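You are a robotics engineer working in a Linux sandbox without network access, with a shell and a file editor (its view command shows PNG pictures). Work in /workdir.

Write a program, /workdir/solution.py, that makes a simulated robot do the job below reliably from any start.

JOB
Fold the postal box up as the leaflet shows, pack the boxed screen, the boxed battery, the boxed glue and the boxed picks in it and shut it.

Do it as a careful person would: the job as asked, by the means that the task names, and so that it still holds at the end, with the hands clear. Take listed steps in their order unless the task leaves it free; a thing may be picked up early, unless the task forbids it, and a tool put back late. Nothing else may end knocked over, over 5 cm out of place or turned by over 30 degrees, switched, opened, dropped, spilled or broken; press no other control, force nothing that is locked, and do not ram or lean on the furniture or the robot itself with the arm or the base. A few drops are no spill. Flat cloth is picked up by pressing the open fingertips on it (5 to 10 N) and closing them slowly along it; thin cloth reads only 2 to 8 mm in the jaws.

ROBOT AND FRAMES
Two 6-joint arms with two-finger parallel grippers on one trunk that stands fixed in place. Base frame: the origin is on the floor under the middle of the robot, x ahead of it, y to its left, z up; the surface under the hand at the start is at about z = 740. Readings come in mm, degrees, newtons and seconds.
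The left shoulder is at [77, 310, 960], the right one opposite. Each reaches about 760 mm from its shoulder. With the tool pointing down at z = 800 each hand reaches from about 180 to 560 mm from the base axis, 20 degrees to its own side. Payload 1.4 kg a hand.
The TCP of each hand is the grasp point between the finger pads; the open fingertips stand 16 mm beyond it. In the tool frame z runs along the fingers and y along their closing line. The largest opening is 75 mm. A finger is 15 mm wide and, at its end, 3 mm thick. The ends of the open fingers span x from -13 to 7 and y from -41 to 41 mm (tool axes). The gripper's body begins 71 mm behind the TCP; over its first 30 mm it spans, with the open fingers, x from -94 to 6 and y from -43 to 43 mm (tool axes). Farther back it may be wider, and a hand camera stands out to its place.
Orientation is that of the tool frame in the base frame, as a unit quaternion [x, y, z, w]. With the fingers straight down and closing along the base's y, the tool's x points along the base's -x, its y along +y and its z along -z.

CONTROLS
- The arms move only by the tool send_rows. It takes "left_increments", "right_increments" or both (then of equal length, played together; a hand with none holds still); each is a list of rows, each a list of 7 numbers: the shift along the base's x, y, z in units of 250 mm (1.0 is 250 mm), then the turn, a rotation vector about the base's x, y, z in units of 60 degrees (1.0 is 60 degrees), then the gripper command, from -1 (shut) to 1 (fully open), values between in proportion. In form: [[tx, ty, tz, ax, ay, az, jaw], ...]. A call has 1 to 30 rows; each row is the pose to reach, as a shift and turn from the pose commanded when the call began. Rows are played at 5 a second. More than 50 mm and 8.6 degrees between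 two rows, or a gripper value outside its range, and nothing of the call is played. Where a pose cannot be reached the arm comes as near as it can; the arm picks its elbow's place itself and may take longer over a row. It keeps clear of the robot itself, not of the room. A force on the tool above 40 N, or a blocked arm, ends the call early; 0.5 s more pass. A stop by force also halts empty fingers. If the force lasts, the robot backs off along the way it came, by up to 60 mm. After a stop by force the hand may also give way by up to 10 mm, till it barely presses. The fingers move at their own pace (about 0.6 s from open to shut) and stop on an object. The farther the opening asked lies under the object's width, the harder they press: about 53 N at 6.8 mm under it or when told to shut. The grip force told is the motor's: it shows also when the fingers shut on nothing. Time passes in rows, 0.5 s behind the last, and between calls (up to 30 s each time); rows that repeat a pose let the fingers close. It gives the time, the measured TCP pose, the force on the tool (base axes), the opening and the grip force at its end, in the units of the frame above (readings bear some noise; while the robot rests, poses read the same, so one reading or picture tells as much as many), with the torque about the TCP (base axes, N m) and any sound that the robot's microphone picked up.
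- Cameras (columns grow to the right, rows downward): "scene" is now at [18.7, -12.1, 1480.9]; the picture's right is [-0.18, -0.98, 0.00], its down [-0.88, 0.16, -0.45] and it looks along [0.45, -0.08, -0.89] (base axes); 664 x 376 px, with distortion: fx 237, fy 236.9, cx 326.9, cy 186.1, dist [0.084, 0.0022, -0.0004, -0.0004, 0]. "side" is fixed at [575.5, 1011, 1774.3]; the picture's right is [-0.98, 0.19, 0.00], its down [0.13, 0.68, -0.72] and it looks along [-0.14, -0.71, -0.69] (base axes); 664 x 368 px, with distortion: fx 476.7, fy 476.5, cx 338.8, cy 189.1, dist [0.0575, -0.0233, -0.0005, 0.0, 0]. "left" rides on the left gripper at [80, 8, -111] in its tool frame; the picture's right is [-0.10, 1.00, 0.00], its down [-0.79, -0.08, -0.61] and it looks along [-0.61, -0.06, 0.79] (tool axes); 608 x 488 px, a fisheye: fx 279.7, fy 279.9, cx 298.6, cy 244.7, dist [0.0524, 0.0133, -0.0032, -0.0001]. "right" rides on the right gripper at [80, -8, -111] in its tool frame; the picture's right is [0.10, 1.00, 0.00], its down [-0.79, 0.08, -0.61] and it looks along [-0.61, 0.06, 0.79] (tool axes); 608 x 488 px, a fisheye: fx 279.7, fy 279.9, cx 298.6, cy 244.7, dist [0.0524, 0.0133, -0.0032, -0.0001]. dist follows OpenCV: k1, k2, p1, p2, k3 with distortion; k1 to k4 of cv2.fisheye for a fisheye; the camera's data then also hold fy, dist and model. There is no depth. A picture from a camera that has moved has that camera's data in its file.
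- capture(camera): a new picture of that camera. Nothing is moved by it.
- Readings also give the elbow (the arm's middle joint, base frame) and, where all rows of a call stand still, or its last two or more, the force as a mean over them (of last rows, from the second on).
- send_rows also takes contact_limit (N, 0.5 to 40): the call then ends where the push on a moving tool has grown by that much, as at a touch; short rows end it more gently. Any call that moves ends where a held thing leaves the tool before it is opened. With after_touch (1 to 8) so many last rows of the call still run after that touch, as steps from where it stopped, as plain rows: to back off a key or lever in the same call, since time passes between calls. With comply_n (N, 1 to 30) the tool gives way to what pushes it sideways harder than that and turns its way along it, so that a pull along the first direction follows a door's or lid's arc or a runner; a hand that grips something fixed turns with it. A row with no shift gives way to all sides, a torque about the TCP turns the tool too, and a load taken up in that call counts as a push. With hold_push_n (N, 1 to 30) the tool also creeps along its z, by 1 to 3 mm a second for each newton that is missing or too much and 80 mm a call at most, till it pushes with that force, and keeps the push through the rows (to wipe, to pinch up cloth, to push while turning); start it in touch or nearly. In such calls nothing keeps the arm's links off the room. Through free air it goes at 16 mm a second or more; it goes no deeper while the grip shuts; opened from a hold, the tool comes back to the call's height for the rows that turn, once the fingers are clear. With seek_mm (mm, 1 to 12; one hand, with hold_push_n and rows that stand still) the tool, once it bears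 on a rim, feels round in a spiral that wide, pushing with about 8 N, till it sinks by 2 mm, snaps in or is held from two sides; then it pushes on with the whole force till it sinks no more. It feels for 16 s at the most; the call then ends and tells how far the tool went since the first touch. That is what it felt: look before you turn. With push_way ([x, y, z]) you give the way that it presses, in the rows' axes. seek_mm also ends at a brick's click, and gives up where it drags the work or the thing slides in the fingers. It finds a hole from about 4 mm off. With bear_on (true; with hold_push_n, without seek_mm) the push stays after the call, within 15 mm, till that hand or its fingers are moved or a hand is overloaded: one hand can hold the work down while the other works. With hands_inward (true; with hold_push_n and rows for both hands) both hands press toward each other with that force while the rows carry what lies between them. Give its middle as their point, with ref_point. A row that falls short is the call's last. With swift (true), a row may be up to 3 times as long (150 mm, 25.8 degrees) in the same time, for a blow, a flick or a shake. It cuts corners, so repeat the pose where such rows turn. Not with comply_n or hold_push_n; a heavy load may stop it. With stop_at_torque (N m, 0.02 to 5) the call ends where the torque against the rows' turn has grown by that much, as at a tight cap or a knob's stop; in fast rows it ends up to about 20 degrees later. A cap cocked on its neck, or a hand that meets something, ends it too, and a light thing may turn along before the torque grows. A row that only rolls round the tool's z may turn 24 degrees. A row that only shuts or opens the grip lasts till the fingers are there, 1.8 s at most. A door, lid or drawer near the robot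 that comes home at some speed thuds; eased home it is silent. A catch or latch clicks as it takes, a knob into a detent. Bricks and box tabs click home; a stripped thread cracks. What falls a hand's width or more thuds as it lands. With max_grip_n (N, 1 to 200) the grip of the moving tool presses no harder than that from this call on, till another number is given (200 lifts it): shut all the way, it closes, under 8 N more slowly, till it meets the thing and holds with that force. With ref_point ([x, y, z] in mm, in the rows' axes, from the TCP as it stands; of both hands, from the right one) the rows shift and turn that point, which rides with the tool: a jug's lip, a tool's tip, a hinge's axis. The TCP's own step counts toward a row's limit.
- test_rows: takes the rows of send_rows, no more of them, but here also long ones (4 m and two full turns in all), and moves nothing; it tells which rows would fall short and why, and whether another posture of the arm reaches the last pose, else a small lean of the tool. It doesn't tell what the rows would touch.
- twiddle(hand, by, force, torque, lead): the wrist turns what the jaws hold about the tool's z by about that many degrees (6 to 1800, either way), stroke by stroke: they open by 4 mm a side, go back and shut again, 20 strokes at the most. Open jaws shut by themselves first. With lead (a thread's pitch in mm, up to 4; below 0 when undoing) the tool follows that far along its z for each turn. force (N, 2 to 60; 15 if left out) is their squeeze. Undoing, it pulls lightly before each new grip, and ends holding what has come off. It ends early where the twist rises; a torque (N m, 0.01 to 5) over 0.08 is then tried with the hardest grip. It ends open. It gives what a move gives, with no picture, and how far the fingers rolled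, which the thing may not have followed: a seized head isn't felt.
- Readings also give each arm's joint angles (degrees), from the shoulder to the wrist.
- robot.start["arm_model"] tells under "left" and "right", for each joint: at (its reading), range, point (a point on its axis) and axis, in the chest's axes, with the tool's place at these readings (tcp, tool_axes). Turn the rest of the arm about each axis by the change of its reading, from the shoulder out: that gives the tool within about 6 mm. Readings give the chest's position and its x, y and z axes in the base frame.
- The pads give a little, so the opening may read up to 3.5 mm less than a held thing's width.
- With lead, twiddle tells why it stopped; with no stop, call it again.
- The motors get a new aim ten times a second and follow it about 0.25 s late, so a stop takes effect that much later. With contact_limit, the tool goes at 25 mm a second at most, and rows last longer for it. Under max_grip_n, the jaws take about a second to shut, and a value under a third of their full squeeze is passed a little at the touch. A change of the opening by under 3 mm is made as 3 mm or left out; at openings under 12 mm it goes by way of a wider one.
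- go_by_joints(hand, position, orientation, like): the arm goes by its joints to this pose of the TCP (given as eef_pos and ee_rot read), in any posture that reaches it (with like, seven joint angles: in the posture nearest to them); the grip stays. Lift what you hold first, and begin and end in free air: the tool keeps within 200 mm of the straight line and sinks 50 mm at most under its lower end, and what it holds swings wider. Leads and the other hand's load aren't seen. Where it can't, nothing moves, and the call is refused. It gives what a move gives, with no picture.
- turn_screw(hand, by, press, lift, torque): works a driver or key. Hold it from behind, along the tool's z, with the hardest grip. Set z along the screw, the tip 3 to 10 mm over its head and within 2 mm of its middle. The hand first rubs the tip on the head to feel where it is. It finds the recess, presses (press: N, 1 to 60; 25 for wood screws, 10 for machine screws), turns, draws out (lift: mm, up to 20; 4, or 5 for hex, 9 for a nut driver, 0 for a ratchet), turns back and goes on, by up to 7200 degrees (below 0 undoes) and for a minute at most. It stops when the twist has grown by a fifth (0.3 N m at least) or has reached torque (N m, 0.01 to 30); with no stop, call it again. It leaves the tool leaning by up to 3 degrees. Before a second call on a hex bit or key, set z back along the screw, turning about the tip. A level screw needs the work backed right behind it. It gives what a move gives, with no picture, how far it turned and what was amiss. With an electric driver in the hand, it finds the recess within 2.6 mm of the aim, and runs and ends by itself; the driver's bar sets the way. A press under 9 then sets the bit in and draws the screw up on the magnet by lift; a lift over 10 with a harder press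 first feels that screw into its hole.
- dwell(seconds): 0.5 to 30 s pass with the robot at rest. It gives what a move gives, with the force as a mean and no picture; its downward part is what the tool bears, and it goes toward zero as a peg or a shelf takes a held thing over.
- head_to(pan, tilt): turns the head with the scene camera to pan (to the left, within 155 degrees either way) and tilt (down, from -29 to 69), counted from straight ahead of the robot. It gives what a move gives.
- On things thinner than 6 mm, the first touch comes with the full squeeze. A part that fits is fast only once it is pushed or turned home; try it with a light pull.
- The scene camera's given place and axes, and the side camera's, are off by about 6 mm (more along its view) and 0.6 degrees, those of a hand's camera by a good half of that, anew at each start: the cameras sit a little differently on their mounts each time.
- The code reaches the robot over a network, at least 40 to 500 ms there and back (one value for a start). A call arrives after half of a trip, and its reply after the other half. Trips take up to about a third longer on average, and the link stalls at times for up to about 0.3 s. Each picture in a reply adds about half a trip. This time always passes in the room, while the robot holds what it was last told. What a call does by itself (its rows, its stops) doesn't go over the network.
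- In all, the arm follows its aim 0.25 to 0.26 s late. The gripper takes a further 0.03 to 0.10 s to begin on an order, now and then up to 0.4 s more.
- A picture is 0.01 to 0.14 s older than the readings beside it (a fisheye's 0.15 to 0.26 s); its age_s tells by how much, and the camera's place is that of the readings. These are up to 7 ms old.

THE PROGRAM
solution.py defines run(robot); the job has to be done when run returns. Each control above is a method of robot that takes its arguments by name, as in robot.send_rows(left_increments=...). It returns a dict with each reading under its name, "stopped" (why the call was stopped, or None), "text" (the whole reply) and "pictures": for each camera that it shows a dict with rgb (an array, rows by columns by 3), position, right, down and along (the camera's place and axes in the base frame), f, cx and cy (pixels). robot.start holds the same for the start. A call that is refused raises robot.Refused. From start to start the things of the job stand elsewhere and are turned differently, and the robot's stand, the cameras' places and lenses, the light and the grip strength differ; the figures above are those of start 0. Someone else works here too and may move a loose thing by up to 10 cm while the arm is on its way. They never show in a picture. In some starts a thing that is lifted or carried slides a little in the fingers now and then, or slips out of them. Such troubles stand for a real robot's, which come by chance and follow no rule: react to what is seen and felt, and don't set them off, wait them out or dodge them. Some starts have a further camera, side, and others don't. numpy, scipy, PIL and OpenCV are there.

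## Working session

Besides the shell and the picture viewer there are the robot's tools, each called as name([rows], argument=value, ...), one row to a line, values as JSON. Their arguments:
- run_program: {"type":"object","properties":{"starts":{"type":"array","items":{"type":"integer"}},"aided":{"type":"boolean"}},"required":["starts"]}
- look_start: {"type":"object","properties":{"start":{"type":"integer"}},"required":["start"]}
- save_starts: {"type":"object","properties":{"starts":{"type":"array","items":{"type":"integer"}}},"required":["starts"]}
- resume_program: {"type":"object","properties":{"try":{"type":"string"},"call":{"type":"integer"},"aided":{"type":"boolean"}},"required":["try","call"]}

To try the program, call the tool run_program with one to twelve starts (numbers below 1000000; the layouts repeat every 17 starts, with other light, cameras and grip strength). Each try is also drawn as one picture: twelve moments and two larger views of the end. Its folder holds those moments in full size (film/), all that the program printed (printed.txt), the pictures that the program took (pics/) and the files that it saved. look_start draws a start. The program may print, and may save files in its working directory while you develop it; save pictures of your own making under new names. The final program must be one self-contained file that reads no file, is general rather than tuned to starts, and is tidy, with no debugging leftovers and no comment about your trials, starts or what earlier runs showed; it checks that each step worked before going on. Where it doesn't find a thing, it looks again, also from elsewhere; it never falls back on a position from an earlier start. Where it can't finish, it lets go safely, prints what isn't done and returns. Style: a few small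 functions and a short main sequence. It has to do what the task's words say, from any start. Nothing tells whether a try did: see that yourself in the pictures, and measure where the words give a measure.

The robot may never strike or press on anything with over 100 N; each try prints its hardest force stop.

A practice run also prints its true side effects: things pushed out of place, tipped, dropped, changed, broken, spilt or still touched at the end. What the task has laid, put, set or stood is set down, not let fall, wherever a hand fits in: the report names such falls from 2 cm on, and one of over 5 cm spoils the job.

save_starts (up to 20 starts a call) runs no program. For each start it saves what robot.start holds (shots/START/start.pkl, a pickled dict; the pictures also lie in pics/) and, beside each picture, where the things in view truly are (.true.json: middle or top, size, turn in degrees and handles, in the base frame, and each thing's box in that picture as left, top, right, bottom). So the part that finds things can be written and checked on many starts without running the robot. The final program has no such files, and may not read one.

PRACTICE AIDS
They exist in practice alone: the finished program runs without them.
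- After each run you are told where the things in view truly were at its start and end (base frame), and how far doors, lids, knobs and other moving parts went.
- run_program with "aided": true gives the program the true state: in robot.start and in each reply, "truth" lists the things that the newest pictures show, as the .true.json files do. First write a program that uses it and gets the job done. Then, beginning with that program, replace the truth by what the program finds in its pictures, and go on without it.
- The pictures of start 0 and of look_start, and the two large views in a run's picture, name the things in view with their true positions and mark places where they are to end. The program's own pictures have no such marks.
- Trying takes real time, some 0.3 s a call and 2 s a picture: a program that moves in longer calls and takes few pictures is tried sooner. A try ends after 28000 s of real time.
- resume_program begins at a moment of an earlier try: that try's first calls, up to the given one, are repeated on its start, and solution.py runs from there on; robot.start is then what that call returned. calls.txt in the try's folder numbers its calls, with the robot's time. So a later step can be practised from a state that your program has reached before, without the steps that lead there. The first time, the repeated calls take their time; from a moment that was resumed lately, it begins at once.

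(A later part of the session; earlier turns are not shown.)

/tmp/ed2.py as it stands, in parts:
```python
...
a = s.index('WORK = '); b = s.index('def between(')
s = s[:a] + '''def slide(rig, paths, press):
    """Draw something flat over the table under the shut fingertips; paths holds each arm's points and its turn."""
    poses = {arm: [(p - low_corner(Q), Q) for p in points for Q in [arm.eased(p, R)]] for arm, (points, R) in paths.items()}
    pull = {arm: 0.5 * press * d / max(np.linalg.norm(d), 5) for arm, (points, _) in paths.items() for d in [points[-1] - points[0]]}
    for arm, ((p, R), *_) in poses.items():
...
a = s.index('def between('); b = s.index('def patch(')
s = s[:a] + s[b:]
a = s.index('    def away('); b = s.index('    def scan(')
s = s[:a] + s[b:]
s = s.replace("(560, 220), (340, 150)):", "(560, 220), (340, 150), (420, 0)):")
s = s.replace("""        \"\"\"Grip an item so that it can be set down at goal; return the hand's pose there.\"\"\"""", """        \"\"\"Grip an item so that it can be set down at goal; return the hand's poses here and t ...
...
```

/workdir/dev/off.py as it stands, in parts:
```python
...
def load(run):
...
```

```bash
cd /workdir/runs; ls 079_start40 079_start40/film; cat ../dev/vw.py; cat ../dev/p_main.py; cat ../dev/d_dev.py
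```

```text
079_start40:
calls.txt
ck_0.pkl
ck_1.pkl
ck_10.pkl
ck_11.pkl
ck_12.pkl
ck_13.pkl
ck_14.pkl
ck_15.pkl
ck_16.pkl
ck_2.pkl
ck_3.pkl
ck_4.pkl
ck_5.pkl
ck_6.pkl
ck_7.pkl
ck_8.pkl
ck_9.pkl
ck_99.pkl
film
film.png
log.txt
pics
printed.txt
solution.py
views.pkl

079_start40/film:
00_0s.png
01_36s.png
02_87s.png
03_130s.png
04_191s.png
05_279s.png
06_439s.png
07_613s.png
08_770s.png
09_908s.png
10_1119s.png
11_1244s.png
#!/usr/bin/env python3
"""vw.py run cols scale [crop x0,y0,x1,y1|-] n1 n2 ... : pictures by call number (ranges a-b)"""
import sys, pickle, cv2, numpy as np, os, glob
run = sys.argv[1]
if run == '.': run = os.path.basename(max(glob.glob('/workdir/runs/*'), key=os.path.getmtime))
cols, sc, crop = int(sys.argv[2]), float(sys.argv[3]), sys.argv[4]
V = pickle.load(open(f'/workdir/runs/{run}/views.pkl', 'rb')); ims = []
for a in sys.argv[5:]:
    only = None
    if a[0] in 'slr': only, a = a[0], a[1:]
    lo, hi = (list(map(int, a.split('-'))) * 2)[:2]
    for e in V:
        if lo <= e['n'] <= hi and (not only or (e['hand'] or 's')[0] == only):
            im = cv2.imdecode(np.frombuffer(e['png'], np.uint8), 1)[:, :, ::-1]
            if crop != '-': x0, y0, x1, y1 = map(int, crop.split(',')); im = im[y0:y1, x0:x1]
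            s = sc
            if crop == '-' and not e['hand']: im = im[40:290, 180:490]; s = sc * 1.95
            im = cv2.resize(np.ascontiguousarray(im), None, fx=s, fy=s, interpolation=cv2.INTER_CUBIC if s > 1 else cv2.INTER_AREA)
            cv2.putText(im, f"{e['n']} {e['hand'] or ''}", (4, 16), 0, 0.55, (0, 0, 255), 2); ims.append(im)
H = max(i.shape[0] for i in ims); W = max(i.shape[1] for i in ims)
m = np.zeros((H*((len(ims)+cols-1)//cols), W*cols, 3), np.uint8)
for k, i in enumerate(ims): m[(k//cols)*H:(k//cols)*H+i.shape[0], (k%cols)*W:(k%cols)*W+i.shape[1]] = i
cv2.imwrite('/tmp/a.png', m); print(len(ims), m.shape)


# ---------------------------------------------------------------- the job

def plan(job, packer):
    """The steps in their order: what each is, how to tell that it is done, how to try it, and what to do before."""
    given, centre, nothing = functools.partial, packer.centre, lambda: False
    fold = lambda name: (f'fold the {name}', given(job.is_folded, name), given(job.fold, name), centre)
    turn = lambda ear: (f'turn the {ear}s in', given(job.ears_are_in, ear), given(job.turn_ears, ear), centre)
    pack = lambda item: (f'pack the boxed {item.name}', given(packer.is_packed, item), given(packer.pack, item), nothing)
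    return [('slide the box within reach', lambda: not centre(), nothing, nothing),
            fold('far side'), fold('near side'), turn('front ear'), turn('back ear'),
            ('raise the front wall', job.front_is_up, job.raise_front, centre),
            ('lock the front wall', job.front_is_locked, job.lock_front, centre),
            ('raise the back wall', job.back_is_up, job.raise_back, centre),
            ('lay the lid back', lambda: job.lid_slope() < 18, job.lay_back, nothing),
            fold('far wing'), fold('near wing'), fold('flap'),
            ('lift the lid', job.back_is_up, job.raise_back, centre),
            *map(pack, ITEMS), ('shut the lid', packer.is_shut, job.shut, nothing)]


def perform(job, done, attempt, prepare, tries=5):
    """Try a step until it is seen to be done."""
    trouble = 'it does not come out right'
    for job.tries in range(tries + 1):
        try:
            if done() or prepare() and done():
                return
            if job.tries < tries:
                attempt()
        except Halt as halt:
            trouble = halt
            log('HALT', halt, [f'{f.name}:{f.lineno}' for f in traceback.extract_tb(halt.__traceback__)[1:5]])
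            job.back_off()
            job.find()
    raise Halt(trouble)


def run(robot):
    rig = Rig(robot)
    try:
        job = Job(rig, find_blank(rig))
    except Halt as trouble:
        print(f'Nothing is done: {trouble}.')
        return
    steps = plan(job, Packer(job))
    try:
        while steps:
            perform(job, *steps[0][1:])
            del steps[0]
    except Exception as trouble:
        print(f'Stopped: {trouble}. Not done:', '; '.join(name for name, *_ in steps))
    job.back_off()


# ================================================================ development harness
import sys, pickle, base64, traceback, time
np.set_printoptions(precision=1, suppress=True, linewidth=220)
SHORT = {'back wall': 'B', 'lid': 'L', 'right lid wing': 'Wr', 'left lid wing': 'Wl', 'right back ear': 'EBr', 'left back ear': 'EBl', 'lid flap': 'FL',
         'right side': 'Sr', 'left side': 'Sl', 'front wall': 'F', 'right front ear': 'EFr', 'left front ear': 'EFl', 'wall top': 'T', 'inner wall': 'I'}

class Tap:
    """Counts and logs the calls."""
    def __init__(self, robot, n=0):
        self.r, self.n, self.start, self.Refused = robot, n, robot.start, robot.Refused
        self.views = []; self.truth = None; self.last = robot.start
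    def __getattr__(self, name):
        def call(**kw):
            rep = getattr(self.r, name)(**kw); self.n += 1
            if name == 'capture': self.truth = rep.get('truth')
            elif name != 'test_rows':
                self.last = rep
                if rep.get('stopped'): print(f'   [{self.n}] stopped:', rep['stopped'][:40] if 'as was asked' in rep['stopped'] else rep['stopped'][:250])
                for k in rep:
                    if k not in self.start and not k.startswith('stop') and k not in ('truth', 'taken') and 'joints allow' not in k and 'mean force' not in k: print(f'   [{self.n}]', k, str(rep[k])[:250])
            return rep
        return call

def truth_line(truth):
    if not truth: return ''
    a = {SHORT[t['name'][11:]]: t['now'] for t in truth if 'now' in t}
    b = [f"box {t['centre']} {t['yaw']:.0f} t{t['tilt']:.0f}" for t in truth if t['name'] == 'postal box']
    return ' '.join(b) + ' ' + ' '.join(f'{k}={a[k]:.0f}' for k in sorted(a) if abs(a[k]) > 0.6)

_look = Rig.look
def look(self, arm=None):
    v = _look(self, arm)
    if isinstance(self.robot, Tap):
        ok, buf = cv2.imencode('.png', v.rgb)
        self.robot.views.append(dict(n=self.robot.n, hand=arm.hand if arm else None, png=buf.tobytes(), data={k: x for k, x in v.data.items() if k != 'rgb'},
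                                 place=v.place, axes=v.axes, truth=self.robot.truth, read=self.robot.last and {k: x for k, x in self.robot.last.items() if k not in ('pictures', 'truth', 'text')},
                                 errors=[a.errors for a in self.arms] + [self.scene_errors]))
    return v
Rig.look = look

def snap(rig, tag, *arms, side=False):
    """Pictures for the log, with the truth."""
    seen = {}
    if side:
        try: rig.robot.capture(camera='side'); seen.update({t['name']: t for t in rig.robot.truth or []})
        except rig.robot.Refused: pass
    for a in arms or [None]:
        rig.look(a); seen.update({t['name']: t for t in rig.robot.truth or []})
    print(f'[{rig.robot.n}] {tag}:', truth_line(list(seen.values())))
    return seen

def mark(rig, name, state, text=''):
    robot = rig.robot; rig.robot = None
    open(f'ck_{name}.pkl', 'wb').write(pickle.dumps((robot.n, freeze(state))))
    rig.robot = robot
    print(f'[{robot.n}] == {name} {text}', flush=True)

def freeze(o, memo=None):
    memo = {} if memo is None else memo
    if id(o) in memo: return memo[id(o)]
    if type(o).__name__ in ('Rig', 'Arm', 'Chain', 'Job', 'Box', 'Packer'):
        d = memo[id(o)] = {'__cls__': type(o).__name__}
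        d.update({k: freeze(v, memo) for k, v in o.__dict__.items()}); return d
    if type(o).__name__ == 'View': return None
    if type(o).__name__ == 'Step': return {'__step__': tuple(o)}
    if type(o).__name__ == 'Item': return '@' + o.name
    if isinstance(o, (list, tuple)): return type(o)(freeze(v, memo) for v in o)
    if isinstance(o, dict): return {freeze(k): freeze(v, memo) for k, v in o.items()}
    return o

def thaw(o, memo=None):
    memo = {} if memo is None else memo
    if id(o) in memo: return memo[id(o)]
    if isinstance(o, dict) and '__step__' in o: return Step(*o['__step__'])
    if isinstance(o, dict) and '__cls__' in o:
        x = memo[id(o)] = object.__new__(globals()[o['__cls__']])
        x.__dict__.update({k: thaw(v, memo) for k, v in o.items() if k != '__cls__'}); return x
    if isinstance(o, str) and o[:1] == '@': return next(i for i in ITEMS if i.name == o[1:])
    if isinstance(o, (list, tuple)): return type(o)(thaw(v, memo) for v in o)
    if isinstance(o, dict): return {thaw(k): thaw(v, memo) for k, v in o.items()}
    return o

def run(robot):
    old = sys.stdout; sys.stdout = open('log.txt', 'w')
    n, state = (0, None) if not CHECKPOINT else pickle.loads(base64.b64decode(CHECKPOINT))
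    tap = Tap(robot, n)
    try:
        main(tap, thaw(state))
    except Exception:
        traceback.print_exc(file=sys.stdout)
    finally:
        sys.stdout.close(); sys.stdout = old
        pickle.dump(tap.views, open('views.pkl', 'wb'))

def _box(lo, hi, n=(5, 5, 3)):
    return np.stack(np.meshgrid(*[np.linspace(a, b, k) for a, b, k in zip(lo, hi, n)]), -1).reshape(-1, 3)
def hand_cloud(opening):
    f = [(x, s * (opening / 2 + t), -d) for d, t, x0 in ((0, 1.5, -5), (20, 6, -22), (40, 16, -39), (62, 28, -57)) for x in (x0, (x0 + 6) / 2, 6) for s in (-1, 1)]
    f = np.array(f, float); f[:, 1] = f[:, 1].clip(-55, 55)
    return np.vstack([f, _box((-94, -50, -117), (6, 50, -87), (7, 7, 3)), _box((-79, -35, -215), (-9, 35, -117), (4, 4, 6)), _box((68, -22, -148), (105, 22, -112), (3, 3, 3)), _box((6, -8, -130), (70, 8, -115), (4, 2, 2))])
def arm_cloud(arm, p, R, opening):
    """p, R: motor TCP pose."""
    q = arm.chain.inverse(p, R)
    if q is None: return p[None], -99
    pts = arm.chain.forward(q)[2]
    fore = pts[2] + np.linspace(0.3, 1, 6)[:, None] * (pts[3] - pts[2])
    fore = (fore[:, None] + 35 * np.vstack([np.eye(3), -np.eye(3)])).reshape(-1, 3)
    return np.vstack([hand_cloud(opening) @ R.T + p + R @ TIP, fore]), np.minimum(q - arm.chain.limits[:, 0], arm.chain.limits[:, 1] - q).min()
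_play = Rig.play
def play(self, tracks, options):
    from scipy.spatial import cKDTree
    worst = [999, 999, 999]
    n = len(next(iter(tracks.values())))
    for k in sorted({*range(0, n, 2), n - 1}):
        cl = []
        for a in self.arms:
            c, m = arm_cloud(a, *(a.motor_pose(*tracks[a][k][:2]) if a in tracks else a.aim), a.opening); cl.append(c)
            if a in tracks:
                d = np.maximum(c - [150, 999, 855], [0, -999, 770] - c).clip(0)
                worst[1], worst[2] = min(worst[1], np.linalg.norm(d, axis=1).min()), min(worst[2], m)
        worst[0] = min(worst[0], cKDTree(cl[0]).query(cl[1])[0].min())
    if worst[0] < 35 or worst[1] < 20 or worst[2] < 2.5: print(f'   [{self.robot.n + 1}] TIGHT hands {worst[0]:.0f} platform {worst[1]:.0f} joints {worst[2]:.0f}')
    return _play(self, tracks, options)
Rig.play = play


def local_names(box):
    n, f = ('r', 'l') if box.side > 0 else ('l', 'r')
    d = {'B': 'back', 'L': 'lid', 'FL': 'flap', 'F': 'front', 'T': 'top', 'I': 'inner'}
    for k, name in (('S', 'side'), ('EF', 'front ear'), ('EB', 'back ear'), ('W', 'wing')):
        d[k + n], d[k + f] = 'near ' + name, 'far ' + name
    return d
def true_angles(box, truth):
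    names = local_names(box)
    return {names[SHORT[t['name'][11:]]]: t['now'] for t in truth or [] if 'now' in t}
def abbr(n): return ''.join(w[0] for w in n.split()).upper() if ' ' in n else n
def true_box(truth):
    return ' '.join(f"{t['centre'][0]:.0f},{t['centre'][1]:.0f},{t['centre'][2]:.0f} {t['yaw']:.0f} t{t['tilt']:.0f}" for t in truth or [] if t['name'] == 'postal box')
def report(job, view, box, share, choices=()):
    t = true_angles(box, job.rig.robot.truth)
    job.rig.robot.views[-1].update(prior=freeze(job.box), choices=choices, white=getattr(view.arm, 'white', None))
    asked = {n for c in choices for n in c[0]}
    print(f'[{job.rig.robot.n}] look {view.arm.hand[0] if view.arm else 'S'} {box.origin[:2]} {box.turn:.1f} q{share:.2f} | {true_box(job.rig.robot.truth)} |',
          ' '.join(f"{abbr(n)} {a:.0f}/{t[n]:.0f}" if n in t else f'{abbr(n)} {a:.0f}' for n, a in box.angles.items() if n in asked or abs(a - t.get(n, a)) > 7))
NOTES = True
def note(job, arm, text, cams=None):
    t = {}; last = job.rig.robot.last
    if not NOTES: return log(f'  . [{job.rig.robot.n}] {text}: tip {job.tip(arm)} F {job.box.axes.T @ arm.force} w {arm.width:.1f}')
    for a in cams or [arm]:
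        job.rig.look(a); t.update(true_angles(job.box, job.rig.robot.truth))
    print(f'[{job.rig.robot.n}] {text}: tip {job.tip(arm)} F {job.box.axes.T @ arm.force} w {arm.width:.1f} g {last[arm.hand + "_finger_force"]:.0f} | {true_box(job.rig.robot.truth)} |',
          ' '.join(f'{abbr(n)} {a:.0f}' for n, a in t.items() if abs(a) > 0.6))

def log(*a): print(*a, flush=True)
def report_item(packer, tag, item, miss, spot):
    t = [t for t in packer.rig.robot.truth or [] if t['name'] == 'boxed ' + item.name]
    if spot is None and tag == 'scan': return
    print(f'[{packer.rig.robot.n}] {tag} {item.name} miss {miss:.1f} {spot} |', t and f"{t[0]['centre']} {wrap(2 * (t[0]['yaw'] + 90)) / 2} t{t[0]['tilt']}")
```

```bash
cd /workdir/dev; cat p_pack.py p_item.py
```

```text
# ---------------------------------------------------------------- moving things

def slide(rig, paths, press):
    """Draw something flat over the table under the shut fingertips; paths holds each arm's points and its turn."""
    poses = {arm: [(p - low_corner(Q), Q) for p in points for Q in [arm.eased(p, R)]] for arm, (points, R) in paths.items()}
    ways = {arm: points[-1] - points[0] for arm, (points, _) in paths.items()}
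    longest = np.linalg.norm(list(ways.values()), axis=1).max()
    press = {arm: max(press * np.linalg.norm(way) / longest, 2.5) for arm, way in ways.items()}
    pull = {arm: 0.55 * press[arm] * way / max(np.linalg.norm(way), 5) for arm, way in ways.items()}
    for arm, ((p, R), *_) in poses.items():
        rig.travel(arm, (p + 15 * Z, R, 0), 80, max_grip_n=40, rest=2)
    rig.follow({arm: [way[0], arm.pressing(*way[0], -press[arm] * Z)] for arm, way in poses.items()}, step=8)
    for first in (1, -1, -1):
        rig.follow({arm: [arm.pressing(*pose, pull[arm] - press[arm] * Z) for pose in way[first:]] for arm, way in poses.items()}, step=12)
        lag = {arm: (way[-1][0] - arm.pose[0]) * [1, 1, 0] for arm, way in poses.items()}
        log(f'[{rig.robot.n}] slide', *[f'{arm.hand} way {(way[-1][0] - way[0][0])[:2]} lag {way[-1][0] - arm.pose[0]} F {arm.force}' for arm, way in poses.items()])
        if np.abs(list(lag.values())).max() < 3:
            break
        pull = {arm: pull[arm] + 0.2 * lag[arm].clip(-10, 10) for arm in poses}
    ends = {arm: (way[-1][0] - lag[arm], way[-1][1]) for arm, way in poses.items()}
    rig.follow({arm: [arm.pressing(p, R, -press[arm] * Z), (p, R), (p + 20 * Z, R)] for arm, (p, R) in ends.items()}, step=8)


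def patch(item, spot, room=True):
    """The rectangle that an item takes up, with or without room for the fingers."""
    return tuple(spot[:2]), (item.size[0] + 12 * room, item.size[1] + 28 * room), spot[3]


def swept(blanks):
    """The rectangles that the blank passes over on its way through spots, and that the hands need at the last."""
    sizes = [(305, 515)] * (len(blanks) - 2) + [(350, 550), (150, 710)]
    return [(tuple(placed(70 * Y, b)[:2]), size, b[2]) for b, size in zip([*blanks[1:], blanks[-1]], sizes)]


def overlaps(rectangle, others):
    return any(cv2.rotatedRectangleIntersection(rectangle, other)[0] for other in others)


def peer(rig, arm, p, distance, height):
    """Bring a hand's camera to look at a point."""
    heading = arm.bearing(p)
    poses = [(p - R @ vec(30, 0, distance), R) for R in (tool(heading, lean, heading) for lean in range(0, 61, 4))]
    rig.travel(arm, (*max(poses, key=lambda pose: min(arm.margin(*pose), 12)), 75), height, rest=3)


def grips(arm, item, spots):
    """Hand poses that hold an item the same way at each of its spots, or None."""
    for lean in (0, 6, 12, 18, 24, -6, -12, -18):
        poses = []
        for s in spots:
            turns = [tool(h, lean, h) for h in (s[3], s[3] + 180)]
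            options = [(s[:3] + (item.size[2] - 11) * Z - low_corner(R) * Z, R) for R in turns]
            poses.append(max(options, key=lambda o: min(arm.margin(*o), arm.margin(o[0] + 55 * Z, o[1]))))
        if all(arm.margin(p + z * Z, R) > 6 for p, R in poses for z in (0, 55)):
            return poses


class Packer:
    """Finds the items, keeps them out of the way and puts them into the box."""

    def __init__(self, job):
        self.job, self.rig, self.spots = job, job.rig, {}

    def arm_for(self, item):
        return self.rig.left if self.spots[item][1] > 0 else self.rig.right

    def others(self, item):
        return [patch(other, spot) for other, spot in self.spots.items() if other is not item]

    def scan(self, wanted):
        """Look over the table from above till the wanted items are found."""
        wanted = list(wanted)
        for arm in self.rig.arms:
            for x, y in ((380, 380), (620, 380), (260, 300), (450, 560), (300, 500), (560, 220), (340, 150), (420, 0)):
                if not any(item.hand == arm.hand for item in wanted):
                    break
                near = vec(x, y * arm.side, TABLE)
                peer(self.rig, arm, near, 250, self.job.headroom)
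                view = self.rig.look(arm)
                for item in list(wanted):
                    miss, spot = find_item(view, item, near, 300, 1.5)
                    report_item(self, 'scan', item, miss, spot)
                    if miss < 3:
                        self.spots[item] = spot
                        wanted.remove(item)
        if wanted:
            raise Halt(f'the boxed {wanted[0].name} is not to be found')

    def sight(self, arm, item):
        """Look for an item from where the hand is, else from farther off; return how far it is from where it was."""
        near = self.spots[item]
        miss, spot = find_item(self.rig.look(arm), item, near, 190)
        report_item(self, 'close', item, miss, spot)
        if miss < 2.5:
            self.spots[item] = spot
            return np.linalg.norm((spot - near)[:2]) + abs(wrap(2 * (spot[3] - near[3]))) / 2
        self.scan([item])
        return np.inf

    def draw_near(self, arm, item):
        """Slide an item that lies too far off toward the arm, past the others."""
        peer(self.rig, arm, self.spots[item][:3], 130, 70)
        if self.sight(arm, item) > 40:
            return
        spot, base = self.spots[item], arm.chain.points[0] * [1, 1, 0] + TABLE * Z
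        taken = self.others(item) + [(tuple(self.job.box.at(70 * Y)[:2]), (260, 540), self.job.box.turn)]

        def cost(goal):
            path = np.linspace(spot, np.r_[goal, spot[3]], 12)
            return np.linalg.norm(goal - spot[:3]) + 100 * sum(overlaps(patch(item, s), taken) for s in path)

        goal = min((base + r * vec(cos(a), arm.side * sin(a), 0) for a in range(-6, 36, 3) for r in (450, 470, 490)), key=cost)
        on_top = item.size[2] * Z - 4 * unit(goal - spot[:3])
        slide(self.rig, {arm: (np.linspace(spot[:3], goal, 6) + on_top, tool(arm.bearing(goal) + 80 * arm.side))}, 7)
        self.spots[item] = np.r_[goal, spot[3]]

    def pick(self, arm, item, goal):
        """Grip an item so that it can be set down at goal; return the hand's poses here and there."""
        opening = min(item.size[1] + (11 if np.linalg.norm((self.spots[item] - goal)[:2]) < 25 else 24), 75)
        for _ in range(8):
            poses = grips(arm, item, [self.spots[item], goal])
            if not poses:
                self.draw_near(arm, item)
                continue
            self.rig.travel(arm, (poses[0][0] + 45 * Z, poses[0][1], opening), 60, rest=2)
            poses = self.sight(arm, item) < 25 and grips(arm, item, [self.spots[item], goal])
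            if not poses:
                continue
            p, R = poses[0]
            self.rig.travel(arm, (p + 22 * Z, R), 0)
            self.rig.follow({arm: [(p, R)]}, step=8, rest=1)
            self.rig.follow({arm: [(p, R, 0)]}, rest=6, max_grip_n=14)
            log(f'[{self.rig.robot.n}] grip {item.name} w {arm.width} err', arm.pose[0] - p, 'lean', angle(np.hypot(*R[:2, 2]), -R[2, 2]).round())
            if -7 < arm.width - item.size[1] < 2.5:
                return poses
            self.let_go(arm, opening)
        raise Halt(f'the boxed {item.name} cannot be gripped')

    def let_go(self, arm, opening):
        p, R = arm.pose
        self.rig.follow({arm: [(p, R, opening)] * 4 + [(p + 25 * Z, R), (p + 55 * Z, R)]}, step=10)

    def put(self, arm, item, p, R):
        self.rig.follow({arm: [(p + 25 * Z, R)]}, step=15, carrying=True)
        self.rig.follow({arm: [(p, R), arm.pressing(p, R, -2 * Z)]}, step=6, rest=1, carrying=True)
        log(f'[{self.rig.robot.n}] put {item.name} w {arm.width} err', arm.pose[0] - p, arm.force)
        self.let_go(arm, item.size[1] + 5)

    def free_spot(self, arm, item, taken):
        """A place out of the way, and as near the robot as may be, so that it leaves room for the next item."""
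        for turn, x, y in itertools.product((0, 90), range(300, 600, 15), range(300, 525, 15)):
            spot = vec(x + item.size[turn // 90] / 2, y * arm.side, TABLE, turn)
            if not overlaps(patch(item, spot), taken + self.others(item)) and grips(arm, item, [spot]):
                return spot
        raise Halt(f'there is no room for the boxed {item.name}')

    @contextlib.contextmanager
    def carrying(self, arm, item, goal):
        """Pick an item up for the way to goal and look for it afterward; put it back if the way is barred."""
        (p, R), there = self.pick(arm, item, goal)
        try:
            yield there
        except Slipped as trouble:
            log('slipped', trouble)
            self.spots[item] = np.r_[arm.pose[0][:2], TABLE, 0]
            self.let_go(arm, 75)
        except Halt:
            self.rig.travel(arm, (p + 28 * Z, R), self.job.headroom, carrying=True)
            self.put(arm, item, p, R)
            raise
        self.sight(arm, item)

    def make_room(self, taken):
        """Set aside the items that lie within the rectangles taken; return whether there were any."""
        self.scan([item for item in ITEMS if item not in self.spots])
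        for moves in range(12):
            in_way = [item for item, spot in self.spots.items() if overlaps(patch(item, spot, False), taken)]
            if not in_way:
                return moves > 0
            item = min(in_way, key=lambda item: self.spots[item][0])
            arm = self.arm_for(item)
            goal = self.free_spot(arm, item, taken)
            self.job.clear(self.job.other(arm))
            with self.carrying(arm, item, goal) as (p, R):
                self.rig.travel(arm, (p + 28 * Z, R), 38, carrying=True)
                self.put(arm, item, p, R)
                self.spots[item] = goal
        raise Halt('there is no room to fold the postal box')

    def centre(self):
        """Slide the box with both hands to where they reach all of it; return whether anything had to be moved."""
        job, moved, slack, before = self.job, False, 5, 0
        for k in range(9):
            spot, ends = job.box.spot, {job.front: -45, job.back: 265}
            off = vec(*(job.home - spot)[:2], wrap(job.home[2] - spot[2]))
            moved |= self.make_room(swept(np.linspace(spot, spot + off, 5)))
            shifts = np.array([placed(v * Y, job.home) - placed(v * Y, spot) for v in ends.values()])
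            if (np.abs(shifts[:, :2]) - k // 2 <= ((7, 15), (15, 15))).all():
                return moved
            slack, before = max(slack + 2 * np.sign((shifts * before).sum()), 0), shifts
            gain, paths, moved = 1.05 + slack / np.linalg.norm(shifts, axis=1).max(), {}, True
            for arm, v in ends.items():
                u = np.clip(345 - job.box.at(v * Y)[0], -55, 55)
                points = [placed(vec(-u * job.box.side, v, CARD), s) for s in np.linspace(spot, spot + gain * off, 5)]
                paths[arm] = np.array(points), tool(0, 22, -90 * arm.side)
                job.clear(arm)
            log('centre from', spot, 'off', off, 'shifts', shifts[:, :2].ravel())
            slide(self.rig, paths, 12)
            job.box = job.box.changed(off * [1, 1, 0], Z * off[2])
            job.look(job.front, -60)
        raise Halt('the postal box cannot be slid within reach')

    def place_for(self, item):
        u, v, turn = item.place
        return np.r_[self.job.box.at((u, v, CARD)), self.job.box.turn + turn]

    def is_packed(self, item):
        """Whether an item lies at its place, clear of where the lid's wings and flap come down."""
        u, v, _ = self.job.box.local(corners(item, self.spots[item])).T
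        return np.linalg.norm((self.spots[item] - self.place_for(item))[:2]) < 12 and np.abs(u).max() < 95 and v.min() > -68

    def pack(self, item):
        job, arm = self.job, self.arm_for(item)
        job.clear(job.other(arm))
        if arm is job.back:
            job.park(arm)
        with self.carrying(arm, item, self.place_for(item)) as (p, R):
            self.rig.travel(arm, (p + 75 * Z, arm.eased(p + 75 * Z, R)), job.headroom if arm is job.back else 75, rest=2, carrying=True)
            planned = self.place_for(item)
            if not job.see(arm):
                raise Halt('the postal box is not where it was')
            report_item(self, f'held at {arm.pose[0]}', item, 0, planned)
            goal = self.place_for(item)
            p, R = p + (goal - planned)[:3], rot(Z * wrap(goal[3] - planned[3])) @ R
            self.rig.follow({arm: [(p + 60 * Z, R)]}, step=15, carrying=True)
            self.put(arm, item, p, R)
            self.spots[item] = goal

    def is_shut(self):
        """Whether the lid hides all items and lies level."""
        job = self.job
        job.hover(job.front, -90)
        view = self.rig.look(job.front)
        log('hidden?', [round(find_item(view, item, self.spots[item])[0], 1) for item in ITEMS])
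        if any(find_item(view, item, self.spots[item])[0] < 3 for item in ITEMS):
            job.box.angles['flap'] = min(job.box.angles['flap'], 55)
            job.lid_slope()
            return False
        job.look(job.front, -90, shapes({'back': [88], 'lid': range(50, 99, 2), 'flap': [85]}))
        return job.see(job.front, least=0.74) and job.box.angles['back'] + job.box.angles['lid'] > 176


# ---------------------------------------------------------------- seeing the four small boxes

# length, width and height; colour against the card's; place in the postal box as u, v and turn
Item = collections.namedtuple('Item', 'name hand size tint place')
ITEMS = (Item('screen', 'left', (132, 59, 18), (0.5, -0.38), (18, 38, 0)),
         Item('battery', 'left', (82, 52, 18), (-0.17, -0.04), (46, -27, 0)),
         Item('glue', 'right', (100, 24, 20), (0.17, -1.0), (-68, -3, 90)),
         Item('picks', 'right', (62, 45, 17), (-0.33, 0.4), (-25.5, -30, 90)))
OTHER_TINTS = ((0, 0.03), (0.11, -0.22), (0.2, -0.42))


def radius(item):
    return np.hypot(*item.size[:2]) / 2


def corners(item, spot):
    """An item's corners when it lies at spot, which holds its foot's x, y and z and its turn."""
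    signs = np.array([(a, b, c) for c in (0, 1) for a in (-0.5, 0.5) for b in (-0.5, 0.5)])
    return signs * item.size @ rot(Z * spot[3]).T + spot[:3]


def tints(view):
    logs = np.log(cv2.GaussianBlur(view.rgb.astype(np.float32), (0, 0), 1.0) + 1)
    return logs[..., ::2] - logs[..., 1:2]


def card_tint(views, spot):
    """The colour in which one camera shows the flat blank."""
    grid = placed(np.stack(np.broadcast_arrays(np.arange(-80, 80, 8.)[:, None], np.arange(-60, 260, 8.), CARD), -1), spot)
    seen = [v.sample(tints(v), grid)[(v.sample(v.blue, grid) > 60) & (v.sample(v.rgb, grid).max(2) < 245)] for v in views]
    return np.median(np.concatenate(seen), 0)


def item_mask(view, item):
    tint = tints(view) - view.arm.white
    known = np.array([item.tint, *OTHER_TINTS, *(other.tint for other in ITEMS if other is not item)], np.float32)
    mask = np.linalg.norm(tint[:, :, None] - known, axis=3).argmin(2) == 0
    green = view.rgb[..., 1]
    mask &= (green > 12) & (green < np.percentile(green, 85) * (0.55 if item.name == 'battery' else 9))
    mask = cv2.morphologyEx(mask.astype(np.float32), cv2.MORPH_OPEN, np.ones((2, 2)))
    return cv2.morphologyEx(mask, cv2.MORPH_CLOSE, np.ones((5, 5)))


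def find_item(view, item, near, half=130, res=0.7):
    """The best match for an item that rests at near's height: how many mm its outline is off, and its spot."""
    x, y = (c + np.arange(-half, half, res) for c in near[:2])
    top, eye = near[2] + item.size[2], view.place
    mask = view.sample(item_mask(view, item), np.stack(np.broadcast_arrays(x[:, None], y, top), -1)) > 0.5
    ways = np.stack([cos(np.arange(0, 360, 10)), sin(np.arange(0, 360, 10))])
    best = (np.inf, None)
    for contour in cv2.findContours(mask.astype(np.uint8), cv2.RETR_EXTERNAL, cv2.CHAIN_APPROX_SIMPLE)[0]:
        hull = (cv2.convexHull(contour)[:, 0, ::-1] * res + [x[0], y[0]]).astype(np.float32)
        if not 0.5 < cv2.contourArea(hull) / item.size[0] / item.size[1] < 2.5:
            continue

        def misses(s):
            c = corners(item, vec(s[0], s[1], near[2], s[2])) - eye
            c[:4, 2] += s[4]
            outline = (eye + c * (top - eye[2]) / c[:, 2:])[:, :2]
            return np.r_[(outline @ ways).max(0) + s[3] - (hull @ ways).max(0), s[3], s[4] / 15]

        middle, sides, turn = cv2.minAreaRect(hull)
        first = [*middle, turn + 90 * (sides[0] < sides[1]), 0, 5]
        fit = least_squares(misses, first, loss='soft_l1', bounds=([-np.inf] * 4 + [0], [np.inf] * 4 + [item.size[2]]))
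        miss = np.sqrt(np.mean(fit.fun ** 2))
        if miss < best[0]:
            best = miss, vec(*fit.x[:2], near[2], fit.x[2])
    return best
```

```bash
cd /workdir/dev; cat > ends.py <<'E'
import sys, glob, pickle, cv2, numpy as np, os
ims=[]
for d in sorted(glob.glob(f'/workdir/runs/{sys.argv[1]}_*')):
    f=sorted(glob.glob(d+'/film/*.png'))[-1]
    im=cv2.imread(f); print(os.path.basename(d), im.shape, end='; ')
    if os.path.exists(d+'/views.pkl'):
        V=pickle.load(open(d+'/views.pkl','rb')); e=V[-1]
        im=cv2.imdecode(np.frombuffer(e['png'],np.uint8),1)[:,:,::-1]
    im=cv2.resize(np.ascontiguousarray(im),(456,366),interpolation=cv2.INTER_AREA)
    cv2.putText(im,d.split('_')[-1],(4,18),0,0.6,(0,0,255),2); ims.append(im)
while len(ims)%4: ims.append(ims[0]*0)
cv2.imwrite('/tmp/a.png',np.vstack([np.hstack(ims[i:i+4]) for i in range(0,len(ims),4)]))
E
./py ends.py 079; for d in ../runs/079_*; do tail -4 $d/log.txt | grep look | tail -1 | cut -c1-160; done
```

```text
079_start38 (400, 640, 3); 079_start40 (400, 640, 3); 079_start42 (400, 640, 3); 079_start43 (400, 640, 3); 079_start46 (400, 640, 3); 079_start47 (400, 640, 3); 079_start48 (400, 640, 3); 079_start49 (400, 640, 3); 079_start50 (400, 640, 3); 079_start51 (400, 640, 3); 079_start52 (400, 640, 3); 079_start53 (400, 640, 3); [525] look r [397.5 -29.1] 1.7 q0.86 | 388,-28,741 2 t0 | 
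[437] look r [390.5 -35.6] 0.3 q0.83 | 397,-38,741 0 t0 | 
[466] look l [394.5  25.1] 0.7 q0.88 | 400,25,741 -179 t0 | 
[530] look r [400.2 -35.2] -0.2 q0.85 | 394,-29,741 1 t0 | 
[453] look r [388.7 -36.8] 0.8 q0.80 | 378,-38,741 1 t0 | 
[447] look r [395.2 -34.7] -0.3 q0.88 | 390,-37,741 0 t0 | 
[437] look r [398.9 -33.9] 0.1 q0.88 | 402,-33,741 0 t0 | 
[467] look r [398.4 -32.9] 1.7 q0.84 | 394,-28,741 3 t0 | 
[485] look r [398.2 -37.1] 0.5 q0.81 | 392,-32,741 2 t0 | 
[456] look l [391.   29.5] 1.2 q0.82 | 391,26,741 -179 t0 | 
[457] look l [391.2  31.9] -0.8 q0.84 | 387,25,741 178 t0 | 
[463] look l [396.   34.6] 1.0 q0.87 | 393,32,741 -179 t0 | 
```

View /tmp/a.png

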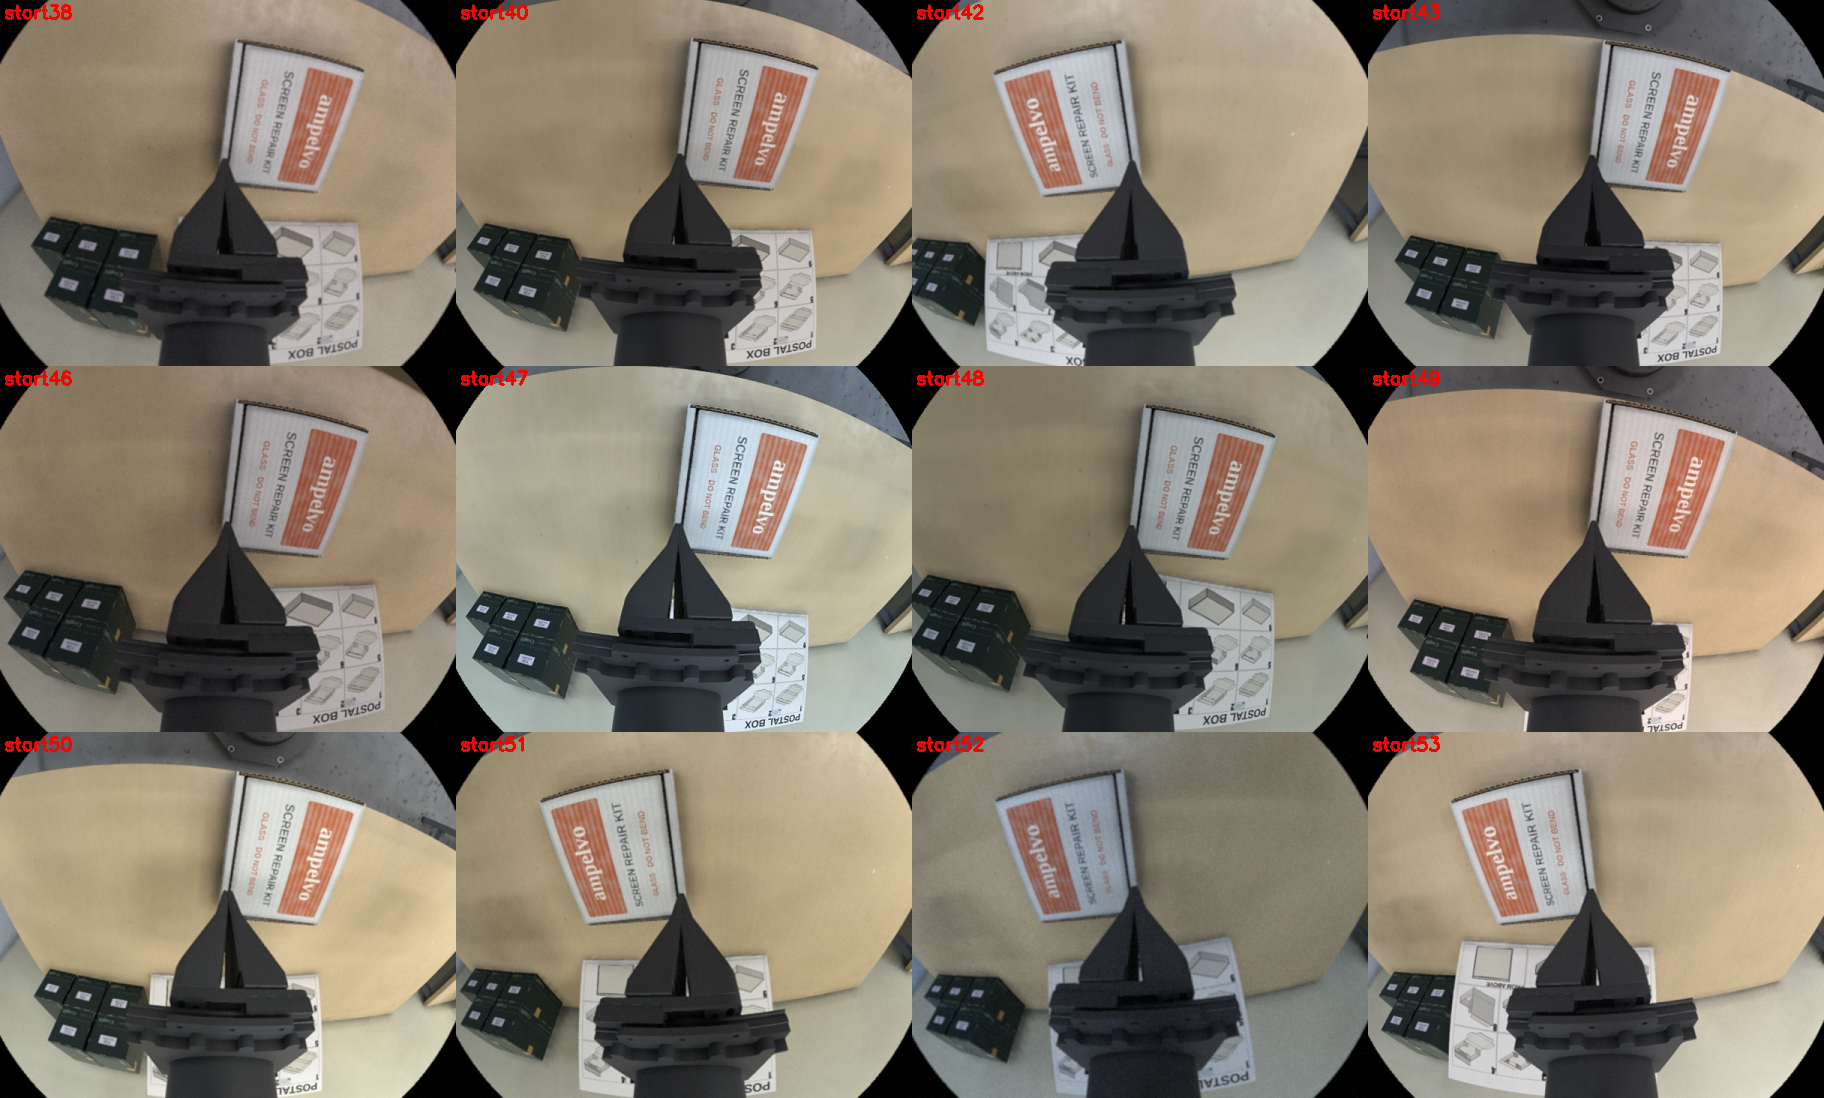

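```bash
cd /workdir/runs; sec(){ awk -v a="== $2 " -v b="== $3 " 'index($0,a){p=1} index($0,b){p=0} p' $1/log.txt | cut -c1-190; }; echo 38; sec 079_start38 8 10 | grep -v 'landed\|closed'; echo 43; sec 079_start43 10 11| grep -v 'landed\|closed'; echo 51;  sec 079_start51 5 6; sec 079_start51 14 15
```

```text
38
[288] == 8 fold the far wing
[291] look l [400.  -25.8] 0.8 q0.97 | 392,-26,741 1 t0 | FW 0/0
centre from [400.  -25.8   0.8] off [-7.  -2.2 -0.8] shifts [-7.7 -2.2 -3.4 -2.2]
[296] slide right way [-12.9  -2.4] lag [12.2  3.2  3.2] F [ 4.6  5.  12. ] left way [-5.7 -2.5] lag [ 6.2  3.4 -0.8] F [3.5 0.4 6.4]
[297] slide right way [-12.9  -2.4] lag [9.4 1.9 2.3] F [ 3.5  2.5 12.2] left way [-5.7 -2.5] lag [ 5.1  3.1 -0.2] F [ 0.4 -0.4  7. ]
[298] slide right way [-12.9  -2.4] lag [8.2 1.2 2.1] F [ 2.2  1.9 12.9] left way [-5.7 -2.5] lag [ 4.1  1.8 -0.4] F [-0.9 -1.3  4.3]
[302] look r [383.5 -41.2] -0.0 q0.92 | 377,-42,742 0 t0 | 
centre from [383.5 -41.2  -0. ] off [ 9.5 13.2  0. ] shifts [ 9.5 13.2  9.4 13.2]
[307] slide right way [11.8 16.3] lag [-18.7 -10.7   0.5] F [-2.5  0.2  4.9] left way [11.5 16.3] lag [-1.6 -4.4  0.5] F [-4.4 -4.9  8.8]
[308] slide right way [11.8 16.3] lag [-18.3  -9.8   1.3] F [3.4 1.2 9. ] left way [11.5 16.3] lag [-1.4 -3.9  0.5] F [-3.7 -2.8 12.8]
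[309] slide right way [11.8 16.3] lag [-17.1  -8.1   2. ] F [ 3.2  2.5 11.1] left way [11.5 16.3] lag [-1.2 -3.2  0.7] F [-1.2 -0.9 15.2]
[313] look r [400.1 -29.1] 1.1 q0.86 | 394,-30,742 1 t0 | 
[316] look l [401.9 -29.3] 0.9 q0.98 | 394,-30,742 1 t0 | FW 0/0
  . [320] roll 19 w 51.1: tip [100.9 238.7   2.8] F [ 7.7  0.5 23.6] w 48.3
  . [324] roll 33 w 51.1: tip [ 93.8 239.2   6.2] F [ 9.9 -0.2 20.2] w 44.8
[328] look l [404.2 -28.6] 1.0 q0.97 | 396,-30,742 1 t0 | FW 18/26
  . [334] pushed: tip [ 34.3 237.   13.6] F [ 4.1 -0.2  4.6] w 74.9
[340] look l [403.6 -29.1] 0.9 q0.96 | 396,-29,742 1 t0 | FW 88/89
[340] == 9 fold the near wing
[342] look l [403.8 -29. ] 0.9 q0.96 | 396,-29,742 1 t0 | NW 0/0
centre from [403.8 -29.    0.9] off [-10.8   1.   -0.9] shifts [-11.4   1.   -6.8   1. ]
[347] slide right way [-17.    2.7] lag [13.  -1.7  3.2] F [ 6.   4.3 12. ] left way [-10.    2.7] lag [ 6.   2.7 -0.1] F [ 4.3 -1.9 11.3]
[348] slide right way [-17.    2.7] lag [ 9.3 -1.7  2.1] F [ 4.4  4.5 11. ] left way [-10.    2.7] lag [ 5.1  2.3 -0.1] F [ 3.5 -0.5 10. ]
[349] slide right way [-17.    2.7] lag [ 8.  -2.3  2.1] F [ 1.7  2.5 10.7] left way [-10.    2.7] lag [4.  2.1 0. ] F [ 1.9 -4.1  6.9]
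[353] look r [382.7 -37.5] -0.7 q0.94 | 377,-38,742 -1 t0 | 
centre from [382.7 -37.5  -0.7] off [10.3  9.5  0.7] shifts [10.8  9.5  6.8  9.5]
[358] slide right way [13.6 11.4] lag [-22.   -8.9   1.1] F [-2.9  0.   5.7] left way [ 8.6 11.3] lag [-0.1 -1.9  0.6] F [-2.4 -3.6  8. ]
[359] slide right way [13.6 11.4] lag [-21.8  -7.9   1.4] F [2.  2.7 6.7] left way [ 8.6 11.3] lag [-0.1 -1.7  0.7] F [-2.6 -2.4 11.5]
[360] slide right way [13.6 11.4] lag [-19.6  -6.9   1.8] F [3.3 2.5 7.5] left way [ 8.6 11.3] lag [-0.  -1.4  0.7] F [-2.  -0.1 13.8]
[364] look r [398.4 -30.9] 1.0 q0.86 | 392,-32,742 1 t0 | 
[367] look l [400.4 -31.4] 0.9 q0.97 | 392,-32,742 1 t0 | NW 0/0
  . [371] roll 19 w 48.6: tip [-111.5  238.    10. ] F [-5.1  1.8 31.9] w 47.2
  . [375] roll 33 w 45.8: tip [-115.1  237.3   13. ] F [-3.3  0.1 25.6] w 39.2
[379] look l [397.7 -28.7] 2.4 q0.99 | 389,-30,742 2 t0 | NW 18/20
  . [385] pushed: tip [-27.7 234.4  16.6] F [-1.3 -0.   2.8] w 74.9
[391] look l [396.8 -29.6] 2.1 q0.94 | 389,-30,741 2 t0 | NW 88/90
43
[344] == 10 fold the flap
[346] look l [317.6 -40. ] -15.0 q0.95 | 314,-37,741 -14 t0 | flap 24/21
centre from [317.6 -40.  -15. ] off [75.4 12.  15. ] shifts [87.  10.5  7.  21. ]
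[351] slide right way [97.7 22.9] lag [-21.1  -0.8   1.1] F [-7.5 -1.6 13.3] left way [ 6.3 10.4] lag [-4.5 -0.7  0.5] F [-1.1 -0.3  2.7]
[352] slide right way [97.7 22.9] lag [-20.   -0.8   0.9] F [-5.2 -0.8 15.6] left way [ 6.3 10.4] lag [-3.7 -0.6  1. ] F [ 2.2 -0.2  5.9]
[353] slide right way [97.7 22.9] lag [-18.3  -2.    1.2] F [-0.7 -0.3 16. ] left way [ 6.3 10.4] lag [-2.7 -0.1  0.7] F [ 2.1 -0.2  6.2]
[357] look r [394.9 -22.6] -0.7 q0.44 | 403,-40,741 2 t0 | 
   [358] TIGHT hands 227 platform 171 joints 2
[360] look S [410.2 -49.1] 3.5 q0.50 | 403,-40,741 2 t0 | 
[362] look r [406.2 -46.7] 0.8 q0.89 | 403,-40,741 2 t0 | 
centre from [406.2 -46.7   0.8] off [-13.2  18.7  -0.8] shifts [-13.8  18.7  -9.7  18.8]
[367] slide right way [-16.2  22.9] lag [ 7.  -6.2 -0.1] F [ 3.8 -1.7 10.3] left way [-11.4  23. ] lag [-0.6  1.   1.5] F [ 3.7 -6.  12.4]
[368] slide right way [-16.2  22.9] lag [ 6.2 -5.6  0.6] F [ 1.3 -0.2  7.5] left way [-11.4  23. ] lag [-0.1  0.4  1.6] F [ 3.8 -6.1 12. ]
[369] slide right way [-16.2  22.9] lag [ 4.6 -4.7  0.6] F [-0.1 -0.8  8.5] left way [-11.4  23. ] lag [-0.2  0.4  1.6] F [ 4.7 -5.4 11.4]
[373] look r [397.1 -35.4] 0.4 q0.82 | 394,-30,741 1 t0 | 
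[376] look l [397.1 -36. ] 0.5 q0.98 | 394,-30,741 1 t0 | flap 20/21
  . [380] roll 19 w 49.0: tip [  1.1 294.4   7.5] F [-1.5  5.  28.9] w 44.2
  . [384] roll 33 w 46.1: tip [  1.7 291.2  10.2] F [-3.4  2.2 31.8] w 39.3
[388] look l [398.4 -33.9] 0.8 q0.94 | 394,-26,741 1 t0 | flap 27/32
  . [393] pushed: tip [  4.2 245.7  37.9] F [-0.8  6.5 -0.1] w 75.0
[399] look l [397.3 -32.4] 0.5 q0.96 | 394,-26,741 1 t0 | flap 42/43
  . [404] pushed: tip [  4.8 239.6  36.4] F [-1.3  5.9 -0.4] w 75.0
[410] look l [397.  -32.8] 0.5 q0.91 | 394,-26,741 1 t0 | flap 50/51
51
[189] == 5 lock the front wall
[191] look l [394.9  36. ] 1.0 q0.82 | 397,36,742 -179 t0 | front 33/41 top 14/3 inner 14/18
   [196] stopped: stopped in row 5 (left hand): the force on the tool passed its limit at 40 N (the readings are from after the stop); the commanded pose is now the measured one
HALT stopped in row 5 (left hand): the force on the tool passed its limit at 40 N (the readings are from after the stop); the commanded pose is now the measured one ['lock_front:1195', 'roll
[205] look S [392.6  30.1] 1.4 q0.76 | 396,30,741 -179 t0 | top 14/3
[207] look l [393.4  29. ] 1.5 q0.85 | 396,30,741 -179 t0 | front 42/40 top 7/3 inner 7/18
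  . [212] raised: tip [-17.  -92.8  57.5] F [ 0.3 -2.2  0.7] w 45.1
  . [213] down 80: tip [-16.5 -76.8  39.2] F [-0.2  0.8  9. ] w 41.8
  . [214] down 120: tip [-16.  -75.9  26.9] F [2.  1.5 4.9] w 31.8
   [215] stopped: stopped in row 7 (left hand): the held thing left the tool; the commanded pose is now the measured one
  . [216] down 150: tip [-17.1 -71.9  26.4] F [ 2.8 -3.5  7.2] w 22.2
  . [218] squeezed 30: tip [-16.8 -77.1  12.8] F [-2.1 -6.4 -3.8] w 8.9
   [219] heard click, click
  . [220] pushed: tip [-16.8 -79.6   8. ] F [ 1.1 -0.4 20.3] w 9.2
  . [221] opened: tip [-15.3 -76.4  66.8] F [ 0.2  0.1 -1.2] w 30.0
  . [223] ridge: tip [-17.2 -77.3  45.4] F [ 1.2  0.4 30. ] w 0.4
  . [224] off: tip [-14.8 -74.6  63. ] F [ 0.9 -0.9 -0.2] w 0.4
[231] look l [393.1  29.1] 1.4 q0.97 | 396,29,742 -179 t0 | front 87/89 top 94/95 inner 85/84
[393] == 14 pack the boxed glue
[397] close glue miss 0.5 [ 294.5 -405.6  740.   123.7] | [295.0, -407.0, 750.0] -56.0 t0
[400] grip glue w 23.3 err [1.  0.4 0.2] lean 0.0
   [401] stopped: stopped in row 5 (right hand): the held thing left the tool; the commanded pose is now the measured one
slipped stopped in row 5 (right hand): the held thing left the tool; the commanded pose is now the measured one
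[403] close glue miss 0.8 [ 305.9 -401.5  740.   129.1] | [307.0, -402.0, 750.0] -50.0 t0
[408] close glue miss 0.5 [ 306.5 -400.5  740.   129.6] | [307.0, -402.0, 750.0] -50.0 t0
[411] grip glue w 23.3 err [-1.   0.1  0.2] lean 0.0
[414] look r [388.   20.3] 0.4 q0.88 | 392,21,741 -179 t0 | 
[414] held at [320.2  25.  828.1] glue miss 0.0 [319.2  25.5 743.   90.5] | [323.0, 27.0, 828.0] -89.0 t1
[417] put glue w 23.3 err [ 0.3 -0.7  0.7] [-0.7 -0.8  3. ]
[419] close glue miss 1.3 [322.2  25.3 743.   87.9] | [323.0, 24.0, 753.0] -89.0 t0
```

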